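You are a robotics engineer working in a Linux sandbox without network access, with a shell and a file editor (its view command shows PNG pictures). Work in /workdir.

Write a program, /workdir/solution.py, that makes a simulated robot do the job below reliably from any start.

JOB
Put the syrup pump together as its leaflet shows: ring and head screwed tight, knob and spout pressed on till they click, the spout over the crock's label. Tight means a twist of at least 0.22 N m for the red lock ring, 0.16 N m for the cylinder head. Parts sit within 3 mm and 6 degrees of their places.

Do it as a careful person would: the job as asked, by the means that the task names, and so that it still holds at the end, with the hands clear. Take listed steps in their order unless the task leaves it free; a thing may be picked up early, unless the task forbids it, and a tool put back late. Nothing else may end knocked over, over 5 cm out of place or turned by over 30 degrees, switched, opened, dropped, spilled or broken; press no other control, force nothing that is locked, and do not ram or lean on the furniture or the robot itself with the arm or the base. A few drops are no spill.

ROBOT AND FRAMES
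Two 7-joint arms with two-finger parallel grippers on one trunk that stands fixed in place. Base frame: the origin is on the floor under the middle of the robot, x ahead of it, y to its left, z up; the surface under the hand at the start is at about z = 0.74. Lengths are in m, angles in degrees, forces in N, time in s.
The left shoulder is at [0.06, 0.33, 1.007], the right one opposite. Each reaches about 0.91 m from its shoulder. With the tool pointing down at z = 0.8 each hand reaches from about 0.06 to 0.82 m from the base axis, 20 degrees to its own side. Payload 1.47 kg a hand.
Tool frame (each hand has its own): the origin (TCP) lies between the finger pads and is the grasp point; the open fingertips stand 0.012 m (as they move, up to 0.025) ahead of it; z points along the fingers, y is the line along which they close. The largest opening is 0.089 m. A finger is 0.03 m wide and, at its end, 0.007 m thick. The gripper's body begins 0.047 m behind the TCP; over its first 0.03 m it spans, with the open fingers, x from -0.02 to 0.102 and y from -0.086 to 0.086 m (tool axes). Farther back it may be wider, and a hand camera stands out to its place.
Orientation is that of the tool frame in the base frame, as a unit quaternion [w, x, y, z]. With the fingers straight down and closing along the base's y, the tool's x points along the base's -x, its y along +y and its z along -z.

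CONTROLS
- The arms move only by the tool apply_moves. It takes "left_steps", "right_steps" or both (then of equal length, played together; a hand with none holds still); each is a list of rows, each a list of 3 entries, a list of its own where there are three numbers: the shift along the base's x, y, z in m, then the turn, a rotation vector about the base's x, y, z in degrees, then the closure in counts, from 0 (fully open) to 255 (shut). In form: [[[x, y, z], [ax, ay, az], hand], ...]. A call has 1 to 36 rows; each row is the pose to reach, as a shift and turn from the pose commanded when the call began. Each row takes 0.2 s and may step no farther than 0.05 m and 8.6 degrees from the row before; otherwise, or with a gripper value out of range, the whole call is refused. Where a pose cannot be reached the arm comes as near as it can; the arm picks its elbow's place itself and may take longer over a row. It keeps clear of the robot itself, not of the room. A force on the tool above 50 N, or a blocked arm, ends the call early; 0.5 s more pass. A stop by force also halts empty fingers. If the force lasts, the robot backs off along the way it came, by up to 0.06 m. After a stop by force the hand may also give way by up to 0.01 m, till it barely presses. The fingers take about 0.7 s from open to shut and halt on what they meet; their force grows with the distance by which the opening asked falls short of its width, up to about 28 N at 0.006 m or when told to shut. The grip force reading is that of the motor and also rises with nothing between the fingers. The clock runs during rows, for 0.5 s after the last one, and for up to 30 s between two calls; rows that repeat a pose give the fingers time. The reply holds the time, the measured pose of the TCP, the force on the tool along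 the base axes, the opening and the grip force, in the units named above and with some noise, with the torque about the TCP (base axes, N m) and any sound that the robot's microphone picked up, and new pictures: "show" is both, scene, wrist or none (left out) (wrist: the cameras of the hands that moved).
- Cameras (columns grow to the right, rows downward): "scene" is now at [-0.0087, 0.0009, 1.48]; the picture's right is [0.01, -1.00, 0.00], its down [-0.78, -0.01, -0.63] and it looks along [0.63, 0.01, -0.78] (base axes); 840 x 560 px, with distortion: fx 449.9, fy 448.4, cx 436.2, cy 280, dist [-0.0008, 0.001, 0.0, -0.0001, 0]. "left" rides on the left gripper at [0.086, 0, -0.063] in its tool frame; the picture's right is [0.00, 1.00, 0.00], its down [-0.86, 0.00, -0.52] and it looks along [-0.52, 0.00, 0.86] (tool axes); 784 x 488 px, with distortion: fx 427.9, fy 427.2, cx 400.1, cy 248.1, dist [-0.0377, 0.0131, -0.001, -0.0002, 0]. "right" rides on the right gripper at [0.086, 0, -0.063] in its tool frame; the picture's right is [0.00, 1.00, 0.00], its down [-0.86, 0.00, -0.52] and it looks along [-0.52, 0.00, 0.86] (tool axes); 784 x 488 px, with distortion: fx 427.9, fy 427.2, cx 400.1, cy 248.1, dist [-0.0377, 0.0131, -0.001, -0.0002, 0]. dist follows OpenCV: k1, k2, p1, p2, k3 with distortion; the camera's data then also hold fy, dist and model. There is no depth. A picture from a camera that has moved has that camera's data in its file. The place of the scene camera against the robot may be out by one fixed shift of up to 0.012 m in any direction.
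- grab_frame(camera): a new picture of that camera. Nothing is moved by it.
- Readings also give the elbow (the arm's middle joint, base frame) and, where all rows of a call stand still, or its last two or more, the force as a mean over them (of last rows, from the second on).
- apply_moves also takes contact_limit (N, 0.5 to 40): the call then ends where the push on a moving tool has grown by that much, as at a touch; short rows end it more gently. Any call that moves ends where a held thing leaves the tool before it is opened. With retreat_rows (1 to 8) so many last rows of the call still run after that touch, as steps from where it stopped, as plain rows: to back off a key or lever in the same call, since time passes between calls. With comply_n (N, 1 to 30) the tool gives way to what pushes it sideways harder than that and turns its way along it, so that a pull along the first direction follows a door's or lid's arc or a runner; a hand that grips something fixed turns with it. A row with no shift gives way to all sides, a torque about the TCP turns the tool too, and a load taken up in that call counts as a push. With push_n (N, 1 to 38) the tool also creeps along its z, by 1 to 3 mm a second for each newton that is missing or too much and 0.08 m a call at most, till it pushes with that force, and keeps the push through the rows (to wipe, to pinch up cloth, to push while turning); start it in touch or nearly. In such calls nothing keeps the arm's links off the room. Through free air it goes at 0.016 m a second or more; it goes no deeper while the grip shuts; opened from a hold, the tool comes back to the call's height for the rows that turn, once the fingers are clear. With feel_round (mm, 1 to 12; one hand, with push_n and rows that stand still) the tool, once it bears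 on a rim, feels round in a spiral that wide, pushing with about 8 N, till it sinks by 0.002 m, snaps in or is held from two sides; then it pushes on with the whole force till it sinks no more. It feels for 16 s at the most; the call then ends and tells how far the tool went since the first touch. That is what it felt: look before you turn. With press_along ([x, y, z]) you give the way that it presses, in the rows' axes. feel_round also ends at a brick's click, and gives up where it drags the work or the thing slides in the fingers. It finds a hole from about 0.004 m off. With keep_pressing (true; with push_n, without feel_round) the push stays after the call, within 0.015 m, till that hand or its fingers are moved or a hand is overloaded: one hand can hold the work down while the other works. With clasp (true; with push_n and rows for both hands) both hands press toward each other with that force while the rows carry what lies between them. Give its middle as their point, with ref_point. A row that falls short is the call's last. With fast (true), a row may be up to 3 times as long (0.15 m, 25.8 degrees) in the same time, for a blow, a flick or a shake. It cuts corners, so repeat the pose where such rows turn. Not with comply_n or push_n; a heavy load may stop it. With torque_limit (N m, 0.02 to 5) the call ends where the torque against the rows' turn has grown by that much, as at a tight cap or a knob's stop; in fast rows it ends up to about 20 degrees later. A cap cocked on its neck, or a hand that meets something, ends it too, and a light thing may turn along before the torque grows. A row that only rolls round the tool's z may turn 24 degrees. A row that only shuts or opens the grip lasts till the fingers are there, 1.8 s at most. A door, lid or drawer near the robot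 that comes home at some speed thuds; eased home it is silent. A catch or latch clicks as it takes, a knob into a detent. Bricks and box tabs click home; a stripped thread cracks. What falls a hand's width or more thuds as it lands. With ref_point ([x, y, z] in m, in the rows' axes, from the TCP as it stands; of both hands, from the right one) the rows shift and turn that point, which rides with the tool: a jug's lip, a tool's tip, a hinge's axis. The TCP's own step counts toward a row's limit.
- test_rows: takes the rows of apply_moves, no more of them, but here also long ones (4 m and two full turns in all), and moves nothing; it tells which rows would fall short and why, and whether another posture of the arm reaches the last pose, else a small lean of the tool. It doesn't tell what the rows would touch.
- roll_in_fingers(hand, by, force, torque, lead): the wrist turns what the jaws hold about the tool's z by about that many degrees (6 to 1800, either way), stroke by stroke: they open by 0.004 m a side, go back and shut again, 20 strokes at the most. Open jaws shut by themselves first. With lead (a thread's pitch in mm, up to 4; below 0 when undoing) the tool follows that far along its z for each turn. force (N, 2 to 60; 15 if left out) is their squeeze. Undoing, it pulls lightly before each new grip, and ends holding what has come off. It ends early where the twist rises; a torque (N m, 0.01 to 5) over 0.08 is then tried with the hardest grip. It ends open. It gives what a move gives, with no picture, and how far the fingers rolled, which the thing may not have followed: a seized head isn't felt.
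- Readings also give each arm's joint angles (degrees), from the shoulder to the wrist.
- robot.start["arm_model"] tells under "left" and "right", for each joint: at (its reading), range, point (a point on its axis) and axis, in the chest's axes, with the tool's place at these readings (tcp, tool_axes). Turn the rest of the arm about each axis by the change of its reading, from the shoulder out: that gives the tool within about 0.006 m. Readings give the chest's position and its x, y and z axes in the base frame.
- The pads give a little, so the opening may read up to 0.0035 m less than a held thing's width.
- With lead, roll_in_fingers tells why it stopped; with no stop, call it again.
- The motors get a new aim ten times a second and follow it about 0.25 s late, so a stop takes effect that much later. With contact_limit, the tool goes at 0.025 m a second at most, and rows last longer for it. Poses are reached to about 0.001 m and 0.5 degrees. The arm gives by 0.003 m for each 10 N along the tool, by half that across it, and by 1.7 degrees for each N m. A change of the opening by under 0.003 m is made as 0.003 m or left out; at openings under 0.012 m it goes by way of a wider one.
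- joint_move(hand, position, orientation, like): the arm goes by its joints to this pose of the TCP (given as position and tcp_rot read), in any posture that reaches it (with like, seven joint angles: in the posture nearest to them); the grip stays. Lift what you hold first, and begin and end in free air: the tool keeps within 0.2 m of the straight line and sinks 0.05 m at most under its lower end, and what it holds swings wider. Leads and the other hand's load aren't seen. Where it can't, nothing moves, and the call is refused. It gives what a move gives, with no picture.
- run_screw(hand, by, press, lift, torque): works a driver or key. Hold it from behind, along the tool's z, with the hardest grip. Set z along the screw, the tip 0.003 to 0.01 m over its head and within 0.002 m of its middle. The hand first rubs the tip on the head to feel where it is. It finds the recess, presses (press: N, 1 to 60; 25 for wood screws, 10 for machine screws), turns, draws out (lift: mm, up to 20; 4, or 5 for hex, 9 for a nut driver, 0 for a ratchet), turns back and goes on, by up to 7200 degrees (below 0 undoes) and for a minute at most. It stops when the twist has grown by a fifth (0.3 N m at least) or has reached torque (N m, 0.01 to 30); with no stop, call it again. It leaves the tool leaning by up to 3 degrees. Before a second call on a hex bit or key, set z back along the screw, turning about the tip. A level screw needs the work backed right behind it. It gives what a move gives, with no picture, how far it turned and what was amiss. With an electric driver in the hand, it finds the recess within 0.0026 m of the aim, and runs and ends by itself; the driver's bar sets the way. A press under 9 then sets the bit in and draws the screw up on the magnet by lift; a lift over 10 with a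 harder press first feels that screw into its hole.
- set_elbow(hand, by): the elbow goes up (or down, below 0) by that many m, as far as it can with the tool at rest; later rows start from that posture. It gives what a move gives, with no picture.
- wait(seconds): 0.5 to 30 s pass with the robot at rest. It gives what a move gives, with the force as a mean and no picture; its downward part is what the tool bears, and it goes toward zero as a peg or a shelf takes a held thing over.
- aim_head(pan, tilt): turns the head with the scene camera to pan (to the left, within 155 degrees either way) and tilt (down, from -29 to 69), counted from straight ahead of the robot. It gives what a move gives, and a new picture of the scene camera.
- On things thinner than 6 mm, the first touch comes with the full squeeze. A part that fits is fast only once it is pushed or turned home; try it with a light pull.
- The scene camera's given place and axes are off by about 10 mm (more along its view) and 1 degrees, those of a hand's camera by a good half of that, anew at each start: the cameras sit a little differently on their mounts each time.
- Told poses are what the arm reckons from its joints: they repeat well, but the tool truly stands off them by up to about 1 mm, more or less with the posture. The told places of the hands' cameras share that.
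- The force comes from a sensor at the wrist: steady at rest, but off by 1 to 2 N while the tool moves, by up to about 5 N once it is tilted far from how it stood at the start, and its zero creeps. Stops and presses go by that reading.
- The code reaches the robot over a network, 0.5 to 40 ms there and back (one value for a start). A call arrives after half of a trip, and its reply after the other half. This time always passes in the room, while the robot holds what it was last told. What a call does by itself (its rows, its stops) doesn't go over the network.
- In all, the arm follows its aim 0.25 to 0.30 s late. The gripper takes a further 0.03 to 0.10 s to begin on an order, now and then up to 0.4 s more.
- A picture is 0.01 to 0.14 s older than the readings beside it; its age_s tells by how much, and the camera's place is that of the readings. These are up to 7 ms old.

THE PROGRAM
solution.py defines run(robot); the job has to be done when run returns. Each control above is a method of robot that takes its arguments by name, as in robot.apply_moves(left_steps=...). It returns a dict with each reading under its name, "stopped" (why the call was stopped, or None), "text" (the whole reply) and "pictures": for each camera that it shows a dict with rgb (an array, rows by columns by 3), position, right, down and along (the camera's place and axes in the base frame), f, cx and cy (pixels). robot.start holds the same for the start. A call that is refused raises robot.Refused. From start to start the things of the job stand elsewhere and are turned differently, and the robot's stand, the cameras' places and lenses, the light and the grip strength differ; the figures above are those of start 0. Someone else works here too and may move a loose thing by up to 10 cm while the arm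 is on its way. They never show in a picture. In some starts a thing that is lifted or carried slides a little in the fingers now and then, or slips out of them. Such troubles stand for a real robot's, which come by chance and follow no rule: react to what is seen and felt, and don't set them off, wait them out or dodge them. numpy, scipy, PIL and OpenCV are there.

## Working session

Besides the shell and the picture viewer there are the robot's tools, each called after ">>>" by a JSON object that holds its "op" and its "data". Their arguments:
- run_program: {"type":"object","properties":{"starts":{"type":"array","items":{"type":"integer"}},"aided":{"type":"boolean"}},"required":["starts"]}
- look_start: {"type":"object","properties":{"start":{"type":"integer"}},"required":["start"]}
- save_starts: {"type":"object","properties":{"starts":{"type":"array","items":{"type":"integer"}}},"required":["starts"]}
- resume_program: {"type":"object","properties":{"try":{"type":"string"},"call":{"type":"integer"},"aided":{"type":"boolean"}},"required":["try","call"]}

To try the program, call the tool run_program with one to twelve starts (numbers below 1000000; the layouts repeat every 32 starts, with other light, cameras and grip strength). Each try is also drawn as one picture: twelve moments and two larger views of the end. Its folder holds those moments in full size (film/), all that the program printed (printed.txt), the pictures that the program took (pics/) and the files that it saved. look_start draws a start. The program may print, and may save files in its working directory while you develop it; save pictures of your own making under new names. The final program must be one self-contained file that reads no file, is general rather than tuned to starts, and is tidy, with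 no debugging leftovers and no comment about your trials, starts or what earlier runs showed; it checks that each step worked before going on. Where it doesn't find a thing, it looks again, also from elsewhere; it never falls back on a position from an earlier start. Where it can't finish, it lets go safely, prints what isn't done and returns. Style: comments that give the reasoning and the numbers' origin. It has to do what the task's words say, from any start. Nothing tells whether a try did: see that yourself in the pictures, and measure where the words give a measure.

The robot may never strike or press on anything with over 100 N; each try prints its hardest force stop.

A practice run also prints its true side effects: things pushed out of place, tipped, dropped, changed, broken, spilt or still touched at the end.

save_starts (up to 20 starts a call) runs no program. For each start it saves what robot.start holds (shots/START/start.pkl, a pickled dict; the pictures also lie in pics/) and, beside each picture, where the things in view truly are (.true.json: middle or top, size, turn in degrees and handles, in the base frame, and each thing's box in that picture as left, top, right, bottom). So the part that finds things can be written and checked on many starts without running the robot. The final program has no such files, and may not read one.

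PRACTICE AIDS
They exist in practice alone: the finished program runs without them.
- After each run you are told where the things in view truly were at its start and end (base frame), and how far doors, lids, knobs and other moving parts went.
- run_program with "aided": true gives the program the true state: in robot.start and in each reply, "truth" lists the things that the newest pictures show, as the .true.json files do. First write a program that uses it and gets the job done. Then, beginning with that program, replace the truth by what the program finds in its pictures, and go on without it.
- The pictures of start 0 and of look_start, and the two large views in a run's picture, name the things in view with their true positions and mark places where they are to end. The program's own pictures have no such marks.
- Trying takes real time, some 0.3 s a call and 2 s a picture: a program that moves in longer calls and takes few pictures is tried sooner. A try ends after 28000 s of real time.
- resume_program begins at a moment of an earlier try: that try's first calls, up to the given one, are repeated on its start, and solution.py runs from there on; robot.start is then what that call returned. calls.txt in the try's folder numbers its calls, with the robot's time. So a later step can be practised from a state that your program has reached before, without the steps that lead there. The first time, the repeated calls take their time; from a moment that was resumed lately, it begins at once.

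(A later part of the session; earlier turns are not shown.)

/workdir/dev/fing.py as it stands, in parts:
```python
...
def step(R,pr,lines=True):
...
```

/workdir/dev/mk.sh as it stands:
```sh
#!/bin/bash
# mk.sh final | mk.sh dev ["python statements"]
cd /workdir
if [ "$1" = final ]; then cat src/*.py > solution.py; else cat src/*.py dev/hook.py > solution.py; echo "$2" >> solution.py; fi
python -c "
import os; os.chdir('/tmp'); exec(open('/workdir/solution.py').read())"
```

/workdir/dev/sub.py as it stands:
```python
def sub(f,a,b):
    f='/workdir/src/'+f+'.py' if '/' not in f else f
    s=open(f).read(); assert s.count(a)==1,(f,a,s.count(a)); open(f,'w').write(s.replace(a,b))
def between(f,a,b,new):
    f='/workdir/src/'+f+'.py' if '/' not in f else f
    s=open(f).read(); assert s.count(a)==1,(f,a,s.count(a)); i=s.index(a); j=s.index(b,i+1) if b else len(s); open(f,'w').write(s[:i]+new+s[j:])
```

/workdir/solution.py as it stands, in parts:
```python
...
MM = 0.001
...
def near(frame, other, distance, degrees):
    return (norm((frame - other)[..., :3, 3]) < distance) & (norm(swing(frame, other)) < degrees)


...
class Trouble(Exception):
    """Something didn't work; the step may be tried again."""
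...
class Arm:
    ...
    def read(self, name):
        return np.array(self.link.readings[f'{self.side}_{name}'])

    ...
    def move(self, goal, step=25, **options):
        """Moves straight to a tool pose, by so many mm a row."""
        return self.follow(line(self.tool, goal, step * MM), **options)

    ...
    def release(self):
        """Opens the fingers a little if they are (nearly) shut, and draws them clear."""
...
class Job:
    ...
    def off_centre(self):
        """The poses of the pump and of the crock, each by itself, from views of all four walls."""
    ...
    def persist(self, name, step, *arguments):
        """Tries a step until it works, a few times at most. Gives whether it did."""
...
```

```bash
cd /workdir && dev/mk.sh final && python - <<'E'
import ast,re,collections,tokenize,io
s=open('solution.py').read(); t=ast.parse(s)
names=collections.Counter(tok.string for tok in tokenize.generate_tokens(io.StringIO(s).readline) if tok.type==tokenize.NAME)
d=set()
for n in ast.walk(t):
    if isinstance(n,(ast.FunctionDef,ast.ClassDef)): d.add(n.name)
    if isinstance(n,ast.Name) and isinstance(n.ctx,ast.Store): d.add(n.id)
    if isinstance(n,ast.Attribute) and isinstance(n.ctx,ast.Store): d.add(n.attr)
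    if isinstance(n,ast.alias): d.add(n.asname or n.name)
print('once:',[x for x in d if names[x]<2])
for f in ast.walk(t):
    if isinstance(f,ast.FunctionDef):
        st={n.id for n in ast.walk(f) if isinstance(n,ast.Name) and isinstance(n.ctx,ast.Store)}|{a.arg for a in f.args.args}
        ld={n.id for n in ast.walk(f) if isinstance(n,ast.Name) and isinstance(n.ctx,ast.Load)}
        u=st-ld-{'_','self'}
        if u: print(f.name,u)
print(len(s.splitlines()),max(map(len,s.splitlines())))
E
grep -nE "truth|open\(|pickle|start [0-9]|trial|earlier run|TODO|debug" solution.py; cat src/20_shapes.py src/35_search.py src/50_chain.py
```

```text
once: []
2505 100
1284:        trials = [(poses[0], views) for _, poses, views in guesses]
1285:        trials += [(guess, views) for _, poses, views in guesses[:2 * (len(thing.rests) > 1)]
1288:        for guess, views in trials:
# ---------------------------------------------------------------------------------------------
# Solids. Each tells which points it holds, gives points on its skin, and gives the edges that
# an eye sees of it as rows of (point, direction, length). Their sizes are given in mm.
# ---------------------------------------------------------------------------------------------

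def edge_rows(points, directions, lengths):
    lengths = np.broadcast_to(lengths, points.shape[:-1])[..., None]
    directions = np.broadcast_to(directions, points.shape)
    return np.concatenate([points, directions, lengths], -1).reshape(-1, 7)


def look_up(grid, low, cell, *places):
    """The values of a grid at places given by their coordinates; beyond it, of its rim."""
    index = [((place - start) / cell + 0.5).astype(int) for place, start in zip(places, low)]
    return grid.take(np.ravel_multi_index(index, grid.shape, mode='clip'))


def spaced(start, end, step):
    """Points spread evenly between two points, at most a step apart."""
    count = int(norm(end - start) / step) + 1
    return start + np.outer((np.arange(count) + 0.5) / count, end - start)


class Solid:
    @cached_property
    def hull(self):
        skin = self.skin()
        return skin[ConvexHull(skin).vertices]

    @cached_property
    def bounds(self):
        return np.array([self.hull.min(0), self.hull.max(0)])

    def hides(self, points, eye):
        """For each point, whether the solid is in the eye's way, by probing along the ray."""
        rays = eye - points + 1e-9
        near, far = (self.bounds[:, None] - points) / rays
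        enter = np.maximum(np.minimum(near, far).max(1), 0)
        leave = np.minimum(np.maximum(near, far).min(1), 1)
        hit = leave > enter
        if hit.any():
            count = int(np.max((leave - enter)[hit] * norm(rays[hit])) / (2 * MM)) + 10
            shares = np.linspace(enter[hit], leave[hit], count)
            probes = points[hit].T[:, None] + shares * rays[hit].T[:, None]
            hit[hit] = self.holds(*probes).any(0)
        return hit


class Turned(Solid):
    """A section (radius, height; anticlockwise) swept round an upright axis.

    With half, it is swept round a rectangle of these half sides instead: a box or a tub.
    """

    CELL = 0.2 * MM

    def __init__(self, section, at=(0, 0), half=(0, 0)):
        self.section = np.array(section, float) * MM
        self.at, self.half = np.array([*at, 0]) * MM, np.array([*half, 0]) * MM
        along = unit(np.roll(self.section, -1, 0) - self.section)
        before = np.roll(along, 1, 0)
        self.normals = along[:, ::-1] * [1, -1]
        self.convex = before[:, 0] * along[:, 1] > before[:, 1] * along[:, 0]
        self.sharp = angle_between(before, along) > 33  # blunter corners show no clear edge
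        self.step = 3 * MM if any(half) else 1.5 * MM
        self.feet, self.outward = self._stations()
        self.low = self.section.min(0) - 2 * self.CELL
        cells = np.round((self.section - self.low) / self.CELL).astype(np.int32)
        mask = cv2.fillPoly(np.zeros(cells.max(0)[::-1] + 3, np.uint8), [cells], 1)
        # Shrunk by 0.4 mm, so that a ray that grazes the skin doesn't count as blocked.
        self.mask = cv2.erode(mask, np.ones((5, 5), np.uint8)).T.copy() > 0

    def _stations(self):
        count = int(np.clip(self.section[:, 0].max() / MM, 6, 18))
        signs = np.array([[1, 1, 0], [-1, 1, 0], [-1, -1, 0], [1, -1, 0], [1, 1, 0]])
        corners = self.at + signs * self.half
        feet, angles = [], []
        for i in range(4):
            run = list(spaced(corners[i], corners[i + 1], self.step)) if self.half.any() else []
            feet += [corners[i]] * count + run
            angles += list(90 * (i + (np.arange(count) + 0.5) / count)) + [90 * (i + 1)] * len(run)
        return np.array(feet), turn(Z, angles) @ X

    def _swept(self, section):
        return self.feet[:, None] + self.outward[:, None] * section[:, :1] + Z * section[:, 1:]

    def holds(self, x, y, z):
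        x = np.maximum(abs(x - self.at[0]) - self.half[0], 0)
        y = np.maximum(abs(y - self.at[1]) - self.half[1], 0)
        return look_up(self.mask, self.low, self.CELL, np.sqrt(x * x + y * y).clip(1 * MM), z)

    def skin(self):
        ends = zip(self.section, np.roll(self.section, -1, 0))
        section = np.vstack([self.section] + [spaced(a, b, 3 * MM) for a, b in ends])
        points = [self._swept(section).reshape(-1, 3)]
        if self.half.any():
            x, y = np.meshgrid(*[np.arange(-h, h, 3 * MM) for h in self.half[:2]])
            flat = np.c_[x.ravel(), y.ravel(), np.zeros(x.size)] + self.at
            points += [flat + z * Z for radius, z in self.section if radius == 0]
        return np.vstack(points)

    def edges(self, eye):
        corners = self._swept(self.section)
        normals = self.outward[:, None] * self.normals[:, :1] + Z * self.normals[:, 1:]
        facing = np.sum(normals * (eye - corners), -1)
        front, front_before = facing > 0, np.roll(facing > 0, 1, 1)
        shown = ((front != front_before) & self.convex) | (front & front_before & self.sharp)
        shown &= self.section[:, 0] > 0
        lengths = norm(np.roll(corners, 1, 0) - np.roll(corners, -1, 0)) / 2
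        rows = [edge_rows(corners, np.cross(Z, self.outward)[:, None], lengths)[shown.ravel()]]
        # Where a face turns away from the eye between two stations, its flank is an outline.
        for i, j in zip(*np.nonzero(front != np.roll(front, 1, 0))):
            share = facing[i, j] / (facing[i, j] - facing[i - 1, j])
            ring = corners[i] + share * (corners[i - 1] - corners[i])
            a, b = ring[j], ring[(j + 1) % len(ring)]
            points = spaced(a, b, self.step)
            rows.append(edge_rows(points, unit(b - a), norm(b - a) / len(points)))
        return np.vstack(rows)


class Pierced(Turned):
    """A plate with round holes, each given as (x, radius)."""

    def __init__(self, half, thickness, holes):
        super().__init__([(0, 0), (2, 0), (2, thickness), (0, thickness)],
                         half=np.subtract(half, 2))
        self.holes = np.array(holes) * MM
        # A ring lines each hole; its outer corner is buried in the plate and never shows.
        self.linings = [Turned([(r, 0), (r + 4, thickness / 2), (r, thickness)], (x, 0))
                        for x, r in holes]

    def holds(self, x, y, z):
        clear = [(x - at) ** 2 + y ** 2 > (r + 0.4 * MM) ** 2 for at, r in self.holes]
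        return super().holds(x, y, z) & np.all(clear, 0)

    def edges(self, eye):
        rims = np.vstack([lining.edges(eye) for lining in self.linings])
        buried = np.isclose(rims[:, 2], self.section[-1, 1] / 2)
        return np.vstack([super().edges(eye), rims[~buried]])


class Tube(Solid):
    """A round bar along a finely divided path."""

    CELL = 0.4 * MM

    def __init__(self, path, radius):
        self.path, self.radius = np.array(path) * MM, radius * MM
        self.steps = np.gradient(self.path, axis=0)
        low, high = self.bounds
        self.mask = np.zeros(np.int32((high - low) / self.CELL) + 2, bool)
        ball = np.argwhere(np.ones((41, 41, 41))) - 20
        ball = ball[norm(ball) < self.radius / self.CELL - 1]
        for a, b in zip(self.path, self.path[1:]):
            for point in spaced(a, b, 1.5 * MM):
                self.mask[tuple((ball + np.int32((point - low) / self.CELL + 0.5)).T)] = True

    def holds(self, x, y, z):
        return look_up(self.mask, self.bounds[0], self.CELL, x, y, z)

    def skin(self):
        spokes = turn(Z, np.arange(0, 360, 30)) @ X * self.radius
        return np.vstack([point + spokes @ turn_onto(Z, step).T
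                          for point, step in zip(self.path, self.steps)])

    def edges(self, eye):
        side = unit(np.cross(self.steps, eye - self.path)) * self.radius
        return edge_rows(np.stack([self.path + side, self.path - side]), unit(self.steps),
                         norm(self.steps))


class Ball(Solid):
    """A ball that rests on its frame's origin."""

    CIRCLE = turn(Z, np.arange(0, 360, 9)) @ X

    def __init__(self, radius):
        self.radius = radius * MM
        self.middle = self.radius * Z

    def holds(self, x, y, z):
        return x * x + y * y + (z - self.radius) ** 2 < (0.95 * self.radius) ** 2

    def skin(self):
        return self.middle + self.radius * np.vstack(self.CIRCLE @ turn(X, np.arange(0, 180, 15)))

    def edges(self, eye):
        toward = unit(eye - self.middle)
        spokes = self.CIRCLE @ turn_onto(Z, toward).T
        return edge_rows(self.middle + self.radius * spokes, np.cross(toward, spokes),
                         2 * np.pi * self.radius / len(spokes))


class Placed(Solid):
    """Another solid, shifted."""

    def __init__(self, solid, place):
        self.solid, self.place = solid, place

    def holds(self, *coordinates):
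        return self.solid.holds(*(c - at for c, at in zip(coordinates, self.place)))

    def skin(self):
        return self.solid.skin() + self.place

    def edges(self, eye):
        return self.solid.edges(eye - self.place) + np.r_[self.place, 0, 0, 0, 0]


class Shape:
    """Solids joined into one rigid thing."""

    def __init__(self, *solids):
        self.solids = solids
        skin = np.vstack([solid.skin() for solid in solids])
        self.low, self.high = skin.min(0), skin.max(0)
        self.middle, self.height = (self.low + self.high) / 2, self.high[2]
        self.reach = norm(skin - self.middle).max()
        self.skin = skin[np.unique(np.round(skin / (2 * MM)), axis=0, return_index=True)[1]]
        self.sparse = self.skin[::len(self.skin) // 200 + 1]

    def hides(self, points, eye):
        """For each point, whether the shape is in the eye's way (both in the shape's frame)."""
        return np.any([solid.hides(points, eye) for solid in self.solids], 0)

    def edges(self, eye):
        rows = np.vstack([solid.edges(eye) for solid in self.solids])
        return rows[~self.hides(rows[:, :3], eye)]


# ---------------------------------------------------------------------------------------------
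# Finding things whose place isn't known
# ---------------------------------------------------------------------------------------------

TABLE = 0.74

# Colours as ranges of hue (degrees), saturation and brightness (the table's is 1).
RED = (-20, 14), (0.28, 1), (0.3, 9)
ORANGE = (14, 35), (0.4, 1), (0.45, 9)  # the brass nuts of the next bench have a hue of 40
BROWN = (10, 36), (0.35, 1), (0.1, 1.6)
YELLOW = (36, 66), (0.33, 1), (0.5, 9)
GREEN = (70, 140), (0.09, 1), (0.3, 9)
BLUE = (195, 245), (0.22, 1), (0.08, 9)
BLACK = (0, 360), (0, 0.25), (0, 0.72)
GREY = (0, 360), (0, 0.2), (0.35, 9)
ANY = (0, 360), (0, 1), (0, 9)


def fibonacci_sphere(count):
    height = np.linspace(-1, 1, count)
    return turn(Z, 137.5 * np.arange(count)) @ X * np.sqrt(1 - height ** 2)[:, None] \
        + np.outer(height, Z)


@lru_cache(16)
class Pattern:
    """A shape's outline as seen from all round, thinned to a few points for a quick search.

    After them comes the place of the seal, should it wear one.
    """

    SIDES = fibonacci_sphere(160)
    POINTS = 32

    def __init__(self, shape):
        outlines = []
        for side in self.SIDES:
            rows = shape.edges(shape.middle + 0.4 * side)
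            run = np.cumsum(rows[:, 6] * norm(np.cross(rows[:, 3:6], side)))
            shares = (np.arange(self.POINTS) + 0.5) / self.POINTS
            rows = rows[np.searchsorted(run, shares * run[-1]), :6]
            outlines.append([*rows, [*SEAL.mean(0), *Z]])
        outlines = np.array(outlines, np.float32)
        self.points, self.directions = outlines[..., :3] - shape.middle, outlines[..., 3:6]

    def pixels(self, view, middles, rotations):
        """For each rotation, about its own middle or a common one: the outline's pixels, and
        each edge's bearing.
        """
        middles, back = np.reshape(middles, (-1, 1, 3)), np.swapaxes(rotations, 1, 2)
        side = np.argmax(((view.eye - middles) @ rotations)[:, 0] @ self.SIDES.T, 1)
        points = middles + self.points[side] @ back
        pixels = view.project(points)
        run = view.project(points + self.directions[side] @ back * MM) - pixels
        bearing = np.round(np.arctan2(run[..., 0], -run[..., 1]) / np.pi * BEARINGS) % BEARINGS
        bearing[:, -1] = BEARINGS
        return pixels, bearing.astype(np.int32)


def edge_votes(view, colour, scale, margin):
    """For each bearing and pixel (at half size): how clear an edge of that colour runs near by.

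    Edges that cross it count against it, so that clutter doesn't match every outline. What the
    view doesn't show, and a margin round the picture, count neither for nor against. One more
    layer counts against places that have no blue within a seal's radius.
    """
    radius = 1.5 * MM * scale
    near = cv2.dilate(view.coloured(colour), disc(2 * radius))[::2, ::2]
    votes = np.array([cv2.GaussianBlur(cv2.dilate(edges * near, disc(radius)), (0, 0), 0.8 * radius)
                      for edges in view.bearings], np.int16)
    votes -= np.roll(votes, BEARINGS // 2, 0) // 2 + 25
    blue = cv2.dilate(view.coloured(BLUE)[::2, ::2], disc(9 * MM * scale))
    votes = np.vstack([votes, [np.where(blue, 0, -100)]]) * view.open[::2, ::2]
    return np.pad(votes.astype(np.int8), [(0, 0), (margin, margin), (margin, margin)])


def search(part, views, ground, odds, low, high, count=10):
    """The likeliest places of a part between two corners of the table, as (votes, rough poses
    there, the likeliest first).

    The part is tried in all its attitudes on a 4 mm grid. Within a tile of the grid it looks
    much the same, so one set of pixel offsets serves the whole tile. For any places, ground gives
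    their heights and odds how much their votes count.
    """
    shape, rotations, size = part.shape, part.attitudes, 16
    lifts = -((shape.skin[::3] - shape.middle) @ rotations[:, 2].T).min(0)
    tile = np.mgrid[:size, :size, :1].reshape(3, -1).T * 4 * MM
    corners = np.mgrid[low[0]:high[0]:size * 4 * MM, low[1]:high[1]:size * 4 * MM, :1]
    cells = corners.reshape(3, -1).T[:, None] + tile
    cells[..., 2] = ground(cells) + lifts.mean()
    scores = np.zeros(cells.shape[:2] + (len(rotations),), np.int16)
    for view in views:
        shown = np.flatnonzero(view.sees(cells).any(1))
        if not len(shown):
            continue
        scales = view.scale(cells[shown].mean(1))
        margin = int(scales.max() * shape.reach) + 2
        votes = edge_votes(view, part.colour, np.median(scales), margin)
        strides = np.array(votes.strides[::-1], np.int32)
        for i in shown:
            middle = cells[i].mean(0)
            pixels, bearing = Pattern(part.sketch or shape).pixels(view, middle, rotations)
            raised = view.project(middle + np.outer(lifts - lifts.mean(), Z)) - view.project(middle)
            offsets = np.int32(np.round((pixels - view.project(middle) + raised[:, None]) / 2))
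            places = np.round(view.project(cells[i]) / 2).astype(np.int32)
            inside = np.all((places >= 0) & (places < view.bearings.shape[:0:-1]), 1)
            index = np.add.outer((offsets @ strides[:2] + bearing * strides[2]).T,
                                 (places[inside] + margin) @ strides[:2])
            cast = votes.take(index, mode='clip')
            # Where a seal has to show, it weighs as much as a quarter of the outline.
            from_side = abs(unit(view.eye - middle) @ rotations[:, :, 2].T) < 0.75
            seal = cast[-1].T * np.int16(8 * part.sealed * from_side)
            scores[i, inside] += cast[:-1].sum(0, dtype=np.int16).T + seal
    best = (scores.max(2) * odds(cells)).ravel()
    cells, scores = cells.reshape(-1, 3), scores.reshape(-1, len(rotations))
    found = []
    while len(found) < count and best.max() > 0:
        close = np.flatnonzero(norm(cells - cells[np.argmax(best)]) < 0.3 * shape.reach + 5 * MM)
        middles = cells[close[scores[close].argmax(0)]] + np.outer(lifts - lifts.mean(), Z)
        poses = pose(rotations, middles) @ pose(place=-shape.middle)
        found.append((best.max(), poses[np.argsort(-scores[close].max(0))]))
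        best[close], scores[close] = 0, 0
    return found


def search_freely(part, views, bears, low, high):
    """As search, for a part that has fallen and may lie on anything, in any attitude.

    There are too many such poses to try them all. So a crowd of random ones climbs toward more
    votes by random steps; from stage to stage the crowd is thinned and the votes get sharper.
    For points on the part and a play, bears tells whether it could lie so.
    """
    shape, chance = part.shape, np.random.default_rng(views[0].rgb.sum())
    low, high = np.r_[low[:2], TABLE], np.r_[high[:2], TABLE + 0.18]  # the body on the crock's rim

    def tally(poses, maps):
        total = 0
        for view, votes in zip(views, maps):
            pixels, bearing = Pattern(part.sketch or shape).pixels(
                view, carry(poses, shape.middle), poses[:, :3, :3])
            column, row = np.int32(pixels / 2 + 1.5).T
            index = np.ravel_multi_index((bearing.T, row, column), votes.shape, mode='clip')
            total += votes.take(index[:-1]).sum(0, dtype=int)
        return total

    middles = low + (high - low) * chance.random((200000, 3)) ** [1, 1, 2]  # most falls end low
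    poses = pose(Rotation.random(len(middles), chance).as_matrix(), middles)
    poses = poses @ pose(place=-shape.middle)
    for crowd, rounds, blur in ((6000, 40, 3.5), (2500, 70, 1.8), (400, 150, 1)):
        maps = [edge_votes(view, part.colour, blur * view.scale((low + high) / 2), 1)
                for view in views]
        scores = np.concatenate([tally(some, maps) for some in np.array_split(poses, 50)])
        kept = np.argsort(-scores)[:crowd]
        poses, scores = poses[kept], scores[kept]
        for _ in range(rounds):
            # Steps along a few of the part's own axes keep those of its edges that already fit.
            steps = chance.normal(size=(len(kept), 6)) * (chance.random((len(kept), 6)) < 0.45)
            steps *= blur * MM * np.exp(chance.uniform(-0.5, 2, (len(kept), 1)))
            turns = Rotation.from_rotvec(steps[:, :3] / (0.6 * shape.reach)).as_matrix()
            pivots = chance.choice(shape.skin, len(kept))
            tried = poses @ pose(turns, pivots + steps[:, 3:]) @ pose(place=-pivots)
            votes, middles = tally(tried, maps), carry(tried, shape.middle)
            better = (votes > scores) & np.all((middles > low) & (middles < high), 1)
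            poses[better], scores[better] = tried[better], votes[better]
        possible = bears(carry(poses, shape.sparse), 8 * blur * MM)
        if not possible.any():
            return []
        poses, scores = poses[possible], scores[possible]
    found, middles = [], carry(poses, shape.middle)
    while len(found) < 10 and scores.max() > 0:
        best = np.argmax(scores)
        found.append((scores[best], poses[[best]]))
        parallel = angle_between(poses[:, :3, 2], poses[best, :3, 2]) < 20
        scores[parallel & (norm(middles - middles[best]) < 8 * MM)] = 0
    return found


# ---------------------------------------------------------------------------------------------
# The arms
# ---------------------------------------------------------------------------------------------

class Chain:
    """Kinematics of one arm, from the model that the robot tells, for many postures at once."""

    # Elbow up and the arm in one upright plane: this keeps its links far from the bench.
    EASY = np.array([0, 20, 0, 90, 0, 70, 0.0])

    def __init__(self, model, chest):
        self.zero = np.array(model['at'])
        self.low, self.high = np.array(model['range']).T
        self.points = carry(chest, model['point'])
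        self.axes = unit(model['axis']) @ chest[:3, :3].T
        tool_axes = Rotation.from_matrix(np.transpose(model['tool_axes'])).as_matrix()
        self.tool = chest @ pose(tool_axes, model['tcp'])
        self.shoulder = self.points[0]
        self.twists = np.zeros((7, 4, 4))  # the joints' generators, for Rodrigues' formula
        self.twists[:, :3, :3] = np.cross(np.eye(3), self.axes[:, None])
        self.twists[:, :3, 3] = np.cross(self.points, self.axes)

    def forward(self, joints):
        """The tool's pose, and a point on each joint's axis with that axis."""
        angles = np.radians(joints - self.zero)[..., None, None]
        frames = np.eye(4) + np.sin(angles) * self.twists
        frames += (1 - np.cos(angles)) * (self.twists @ self.twists)
        for i in range(1, 7):
            frames[:, i] = frames[:, i - 1] @ frames[:, i]
        points, axes = (np.einsum('njab,jb->nja', frames[..., :3, :3], vectors)
                        for vectors in (self.points, self.axes))
        return frames[:, -1] @ self.tool, points + frames[..., :3, 3], axes

    def solve(self, goals, seed=None):
        """Postures for tool poses by damped least squares, and which of the poses they reach.

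        Without a seed the spare freedom is drawn toward EASY. With one the posture changes as
        little as it can, as the robot's does over short rows, and the last joint isn't unwound.
        """
        if seed is None:
            joints = np.tile(self.EASY, (len(goals), 1))
            wrist = carry(goals, -0.25 * Z) - self.shoulder
            joints[:, 0] = np.degrees(np.arctan2(wrist[:, 1], wrist[:, 0])) * self.axes[0, 2]
            seen = inverse(self.forward(joints)[0]) @ goals
            joints[:, 6] = heading(seen) * np.sign(self.axes[6] @ self.tool[:3, 2])
        else:
            joints = np.array(np.broadcast_to(seed, (len(goals), 7)), float)
        rounds = 24 if seed is None else 10
        for i in range(rounds):
            tool, points, axes = self.forward(joints)
            # A radian of the tool's turn counts like 0.2 m, about the length of the hand.
            error = np.hstack([(goals - tool)[:, :3, 3], 0.2 * np.radians(swing(tool, goals))])
            rates = np.dstack([np.cross(axes, tool[:, None, :3, 3] - points), 0.2 * axes])
            pull = np.zeros_like(joints)
            if seed is None and i < rounds - 6:
                pull[:, [2, 4]] = -np.radians(joints[:, [2, 4]]) * [0.5, 0.15]
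            rest = error - np.einsum('njk,nj->nk', rates, pull)
            square = np.swapaxes(rates, 1, 2) @ rates + 1e-4 * np.eye(6)
            step = np.degrees(pull + (rates @ np.linalg.solve(square, rest[..., None]))[..., 0])
            joints += step / np.maximum(1, abs(step).max(1, keepdims=True) / 25)
            joints[:, :6] = np.clip(joints[:, :6], self.low[:6], self.high[:6])
            # The elbow is stretched straight at about 19 degrees; stay on the bent side.
            joints[:, 3] = np.maximum(joints[:, 3], 30)
        if seed is None:
            joints[:, 6] = wrapped(joints[:, 6])
        return joints, (norm(error) < 1 * MM) & (self.room(joints) > 4)

    def room(self, joints):
        """Degrees left to the nearest end of a joint's range."""
        return np.minimum(joints - self.low, self.high - joints).min(-1)

    def slack(self, frames):
        """How much farther the arm could stretch at these tool poses. Upper arm and forearm span
        0.644 m; the wrist joint lies 247 mm behind the TCP and 76 mm beside the tool's axis.
        """
        x, y, z = np.moveaxis(carry(inverse(frames), self.shoulder), -1, 0)
        return 0.644 - np.hypot(np.hypot(x, y) - 0.076, z + 0.247)

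    def clearance(self, frames):
        """How much nearer these tool poses could come. The shoulder's housing takes up 0.15 m."""
        return norm(frames[..., :3, 3] - self.shoulder) - 0.15
```

```bash
cd /workdir && python - <<'E'
import sys; sys.path.insert(0,'dev')
from sub import sub
sub('40_bench',"""        trials = [(poses[0], views) for _, poses, views in guesses]
        trials += [(guess, views) for _, poses, views in guesses[:2 * (len(thing.rests) > 1)]
                   for guess in poses[1:25]]""","""        rough = [(poses[0], views) for _, poses, views in guesses]
        rough += [(guess, views) for _, poses, views in guesses[:2 * (len(thing.rests) > 1)]
                  for guess in poses[1:25]]""")
sub('40_bench',"for guess, views in trials:","for guess, views in rough:")
sub('35_search',"TABLE = 0.74\n","TABLE = 0.74  # its height, from the robot's description\n")
sub('70_job',"""        for _ in range(3):
            pump, crock = self.off_centre()
            if near(pump, crock, 1.5 * MM, 1.2):
                return
""","""        for distance, degrees in ((1.5, 1.2), (1.5, 1.2), (3, 6)):  # the last is all the job asks
            pump, crock = self.off_centre()
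            if near(pump, crock, distance * MM, degrees):
                return
""")
sub('70_job',"""            arm.move(goal, 1)
            arm.release()
""","""            arm.move(goal, 1)
            arm.release()
        raise Trouble("the pump stays off the crock's middle")
""")
sub('70_job',"""    left = list(job.bench.parts)
    if job.persist('survey', job.survey) and job.persist('label', job.find_label):
        while left and job.persist(left[0].name, job.assemble, left[0]):
            del left[0]
    if left or not job.persist('centring', job.centre):
        job.persist('letting go', job.let_go)
    job.persist('parking', job.finish)
    print('Not done: ' + ', '.join(part.name for part in left) if left else 'The pump is together.')
""","""    left = [('survey', job.survey), ('label', job.find_label),
            *[(part.name, job.assemble, part) for part in job.bench.parts],
            ('centring', job.centre)]
    while left and job.persist(*left[0]):
        del left[0]
    if left:
        job.persist('letting go', job.let_go)
    job.persist('parking', job.finish)
    print('Not done: ' + ', '.join(step[0] for step in left) if left else 'The pump is together.')
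""")
E
awk 'length>100' src/*.py; dev/mk.sh final; tail -18 solution.py; cp -r src dev/src_v8; md5sum solution.py
```

```text
        return False

    def finish(self):
        for arm in (self.arm, *self.arms):
            arm.park()


def run(robot):
    job = Job(robot)
    left = [('survey', job.survey), ('label', job.find_label),
            *[(part.name, job.assemble, part) for part in job.bench.parts],
            ('centring', job.centre)]
    while left and job.persist(*left[0]):
        del left[0]
    if left:
        job.persist('letting go', job.let_go)
    job.persist('parking', job.finish)
    print('Not done: ' + ', '.join(step[0] for step in left) if left else 'The pump is together.')
13f0b2429e7dbf524dd18fb254a6bbf5  solution.py
```

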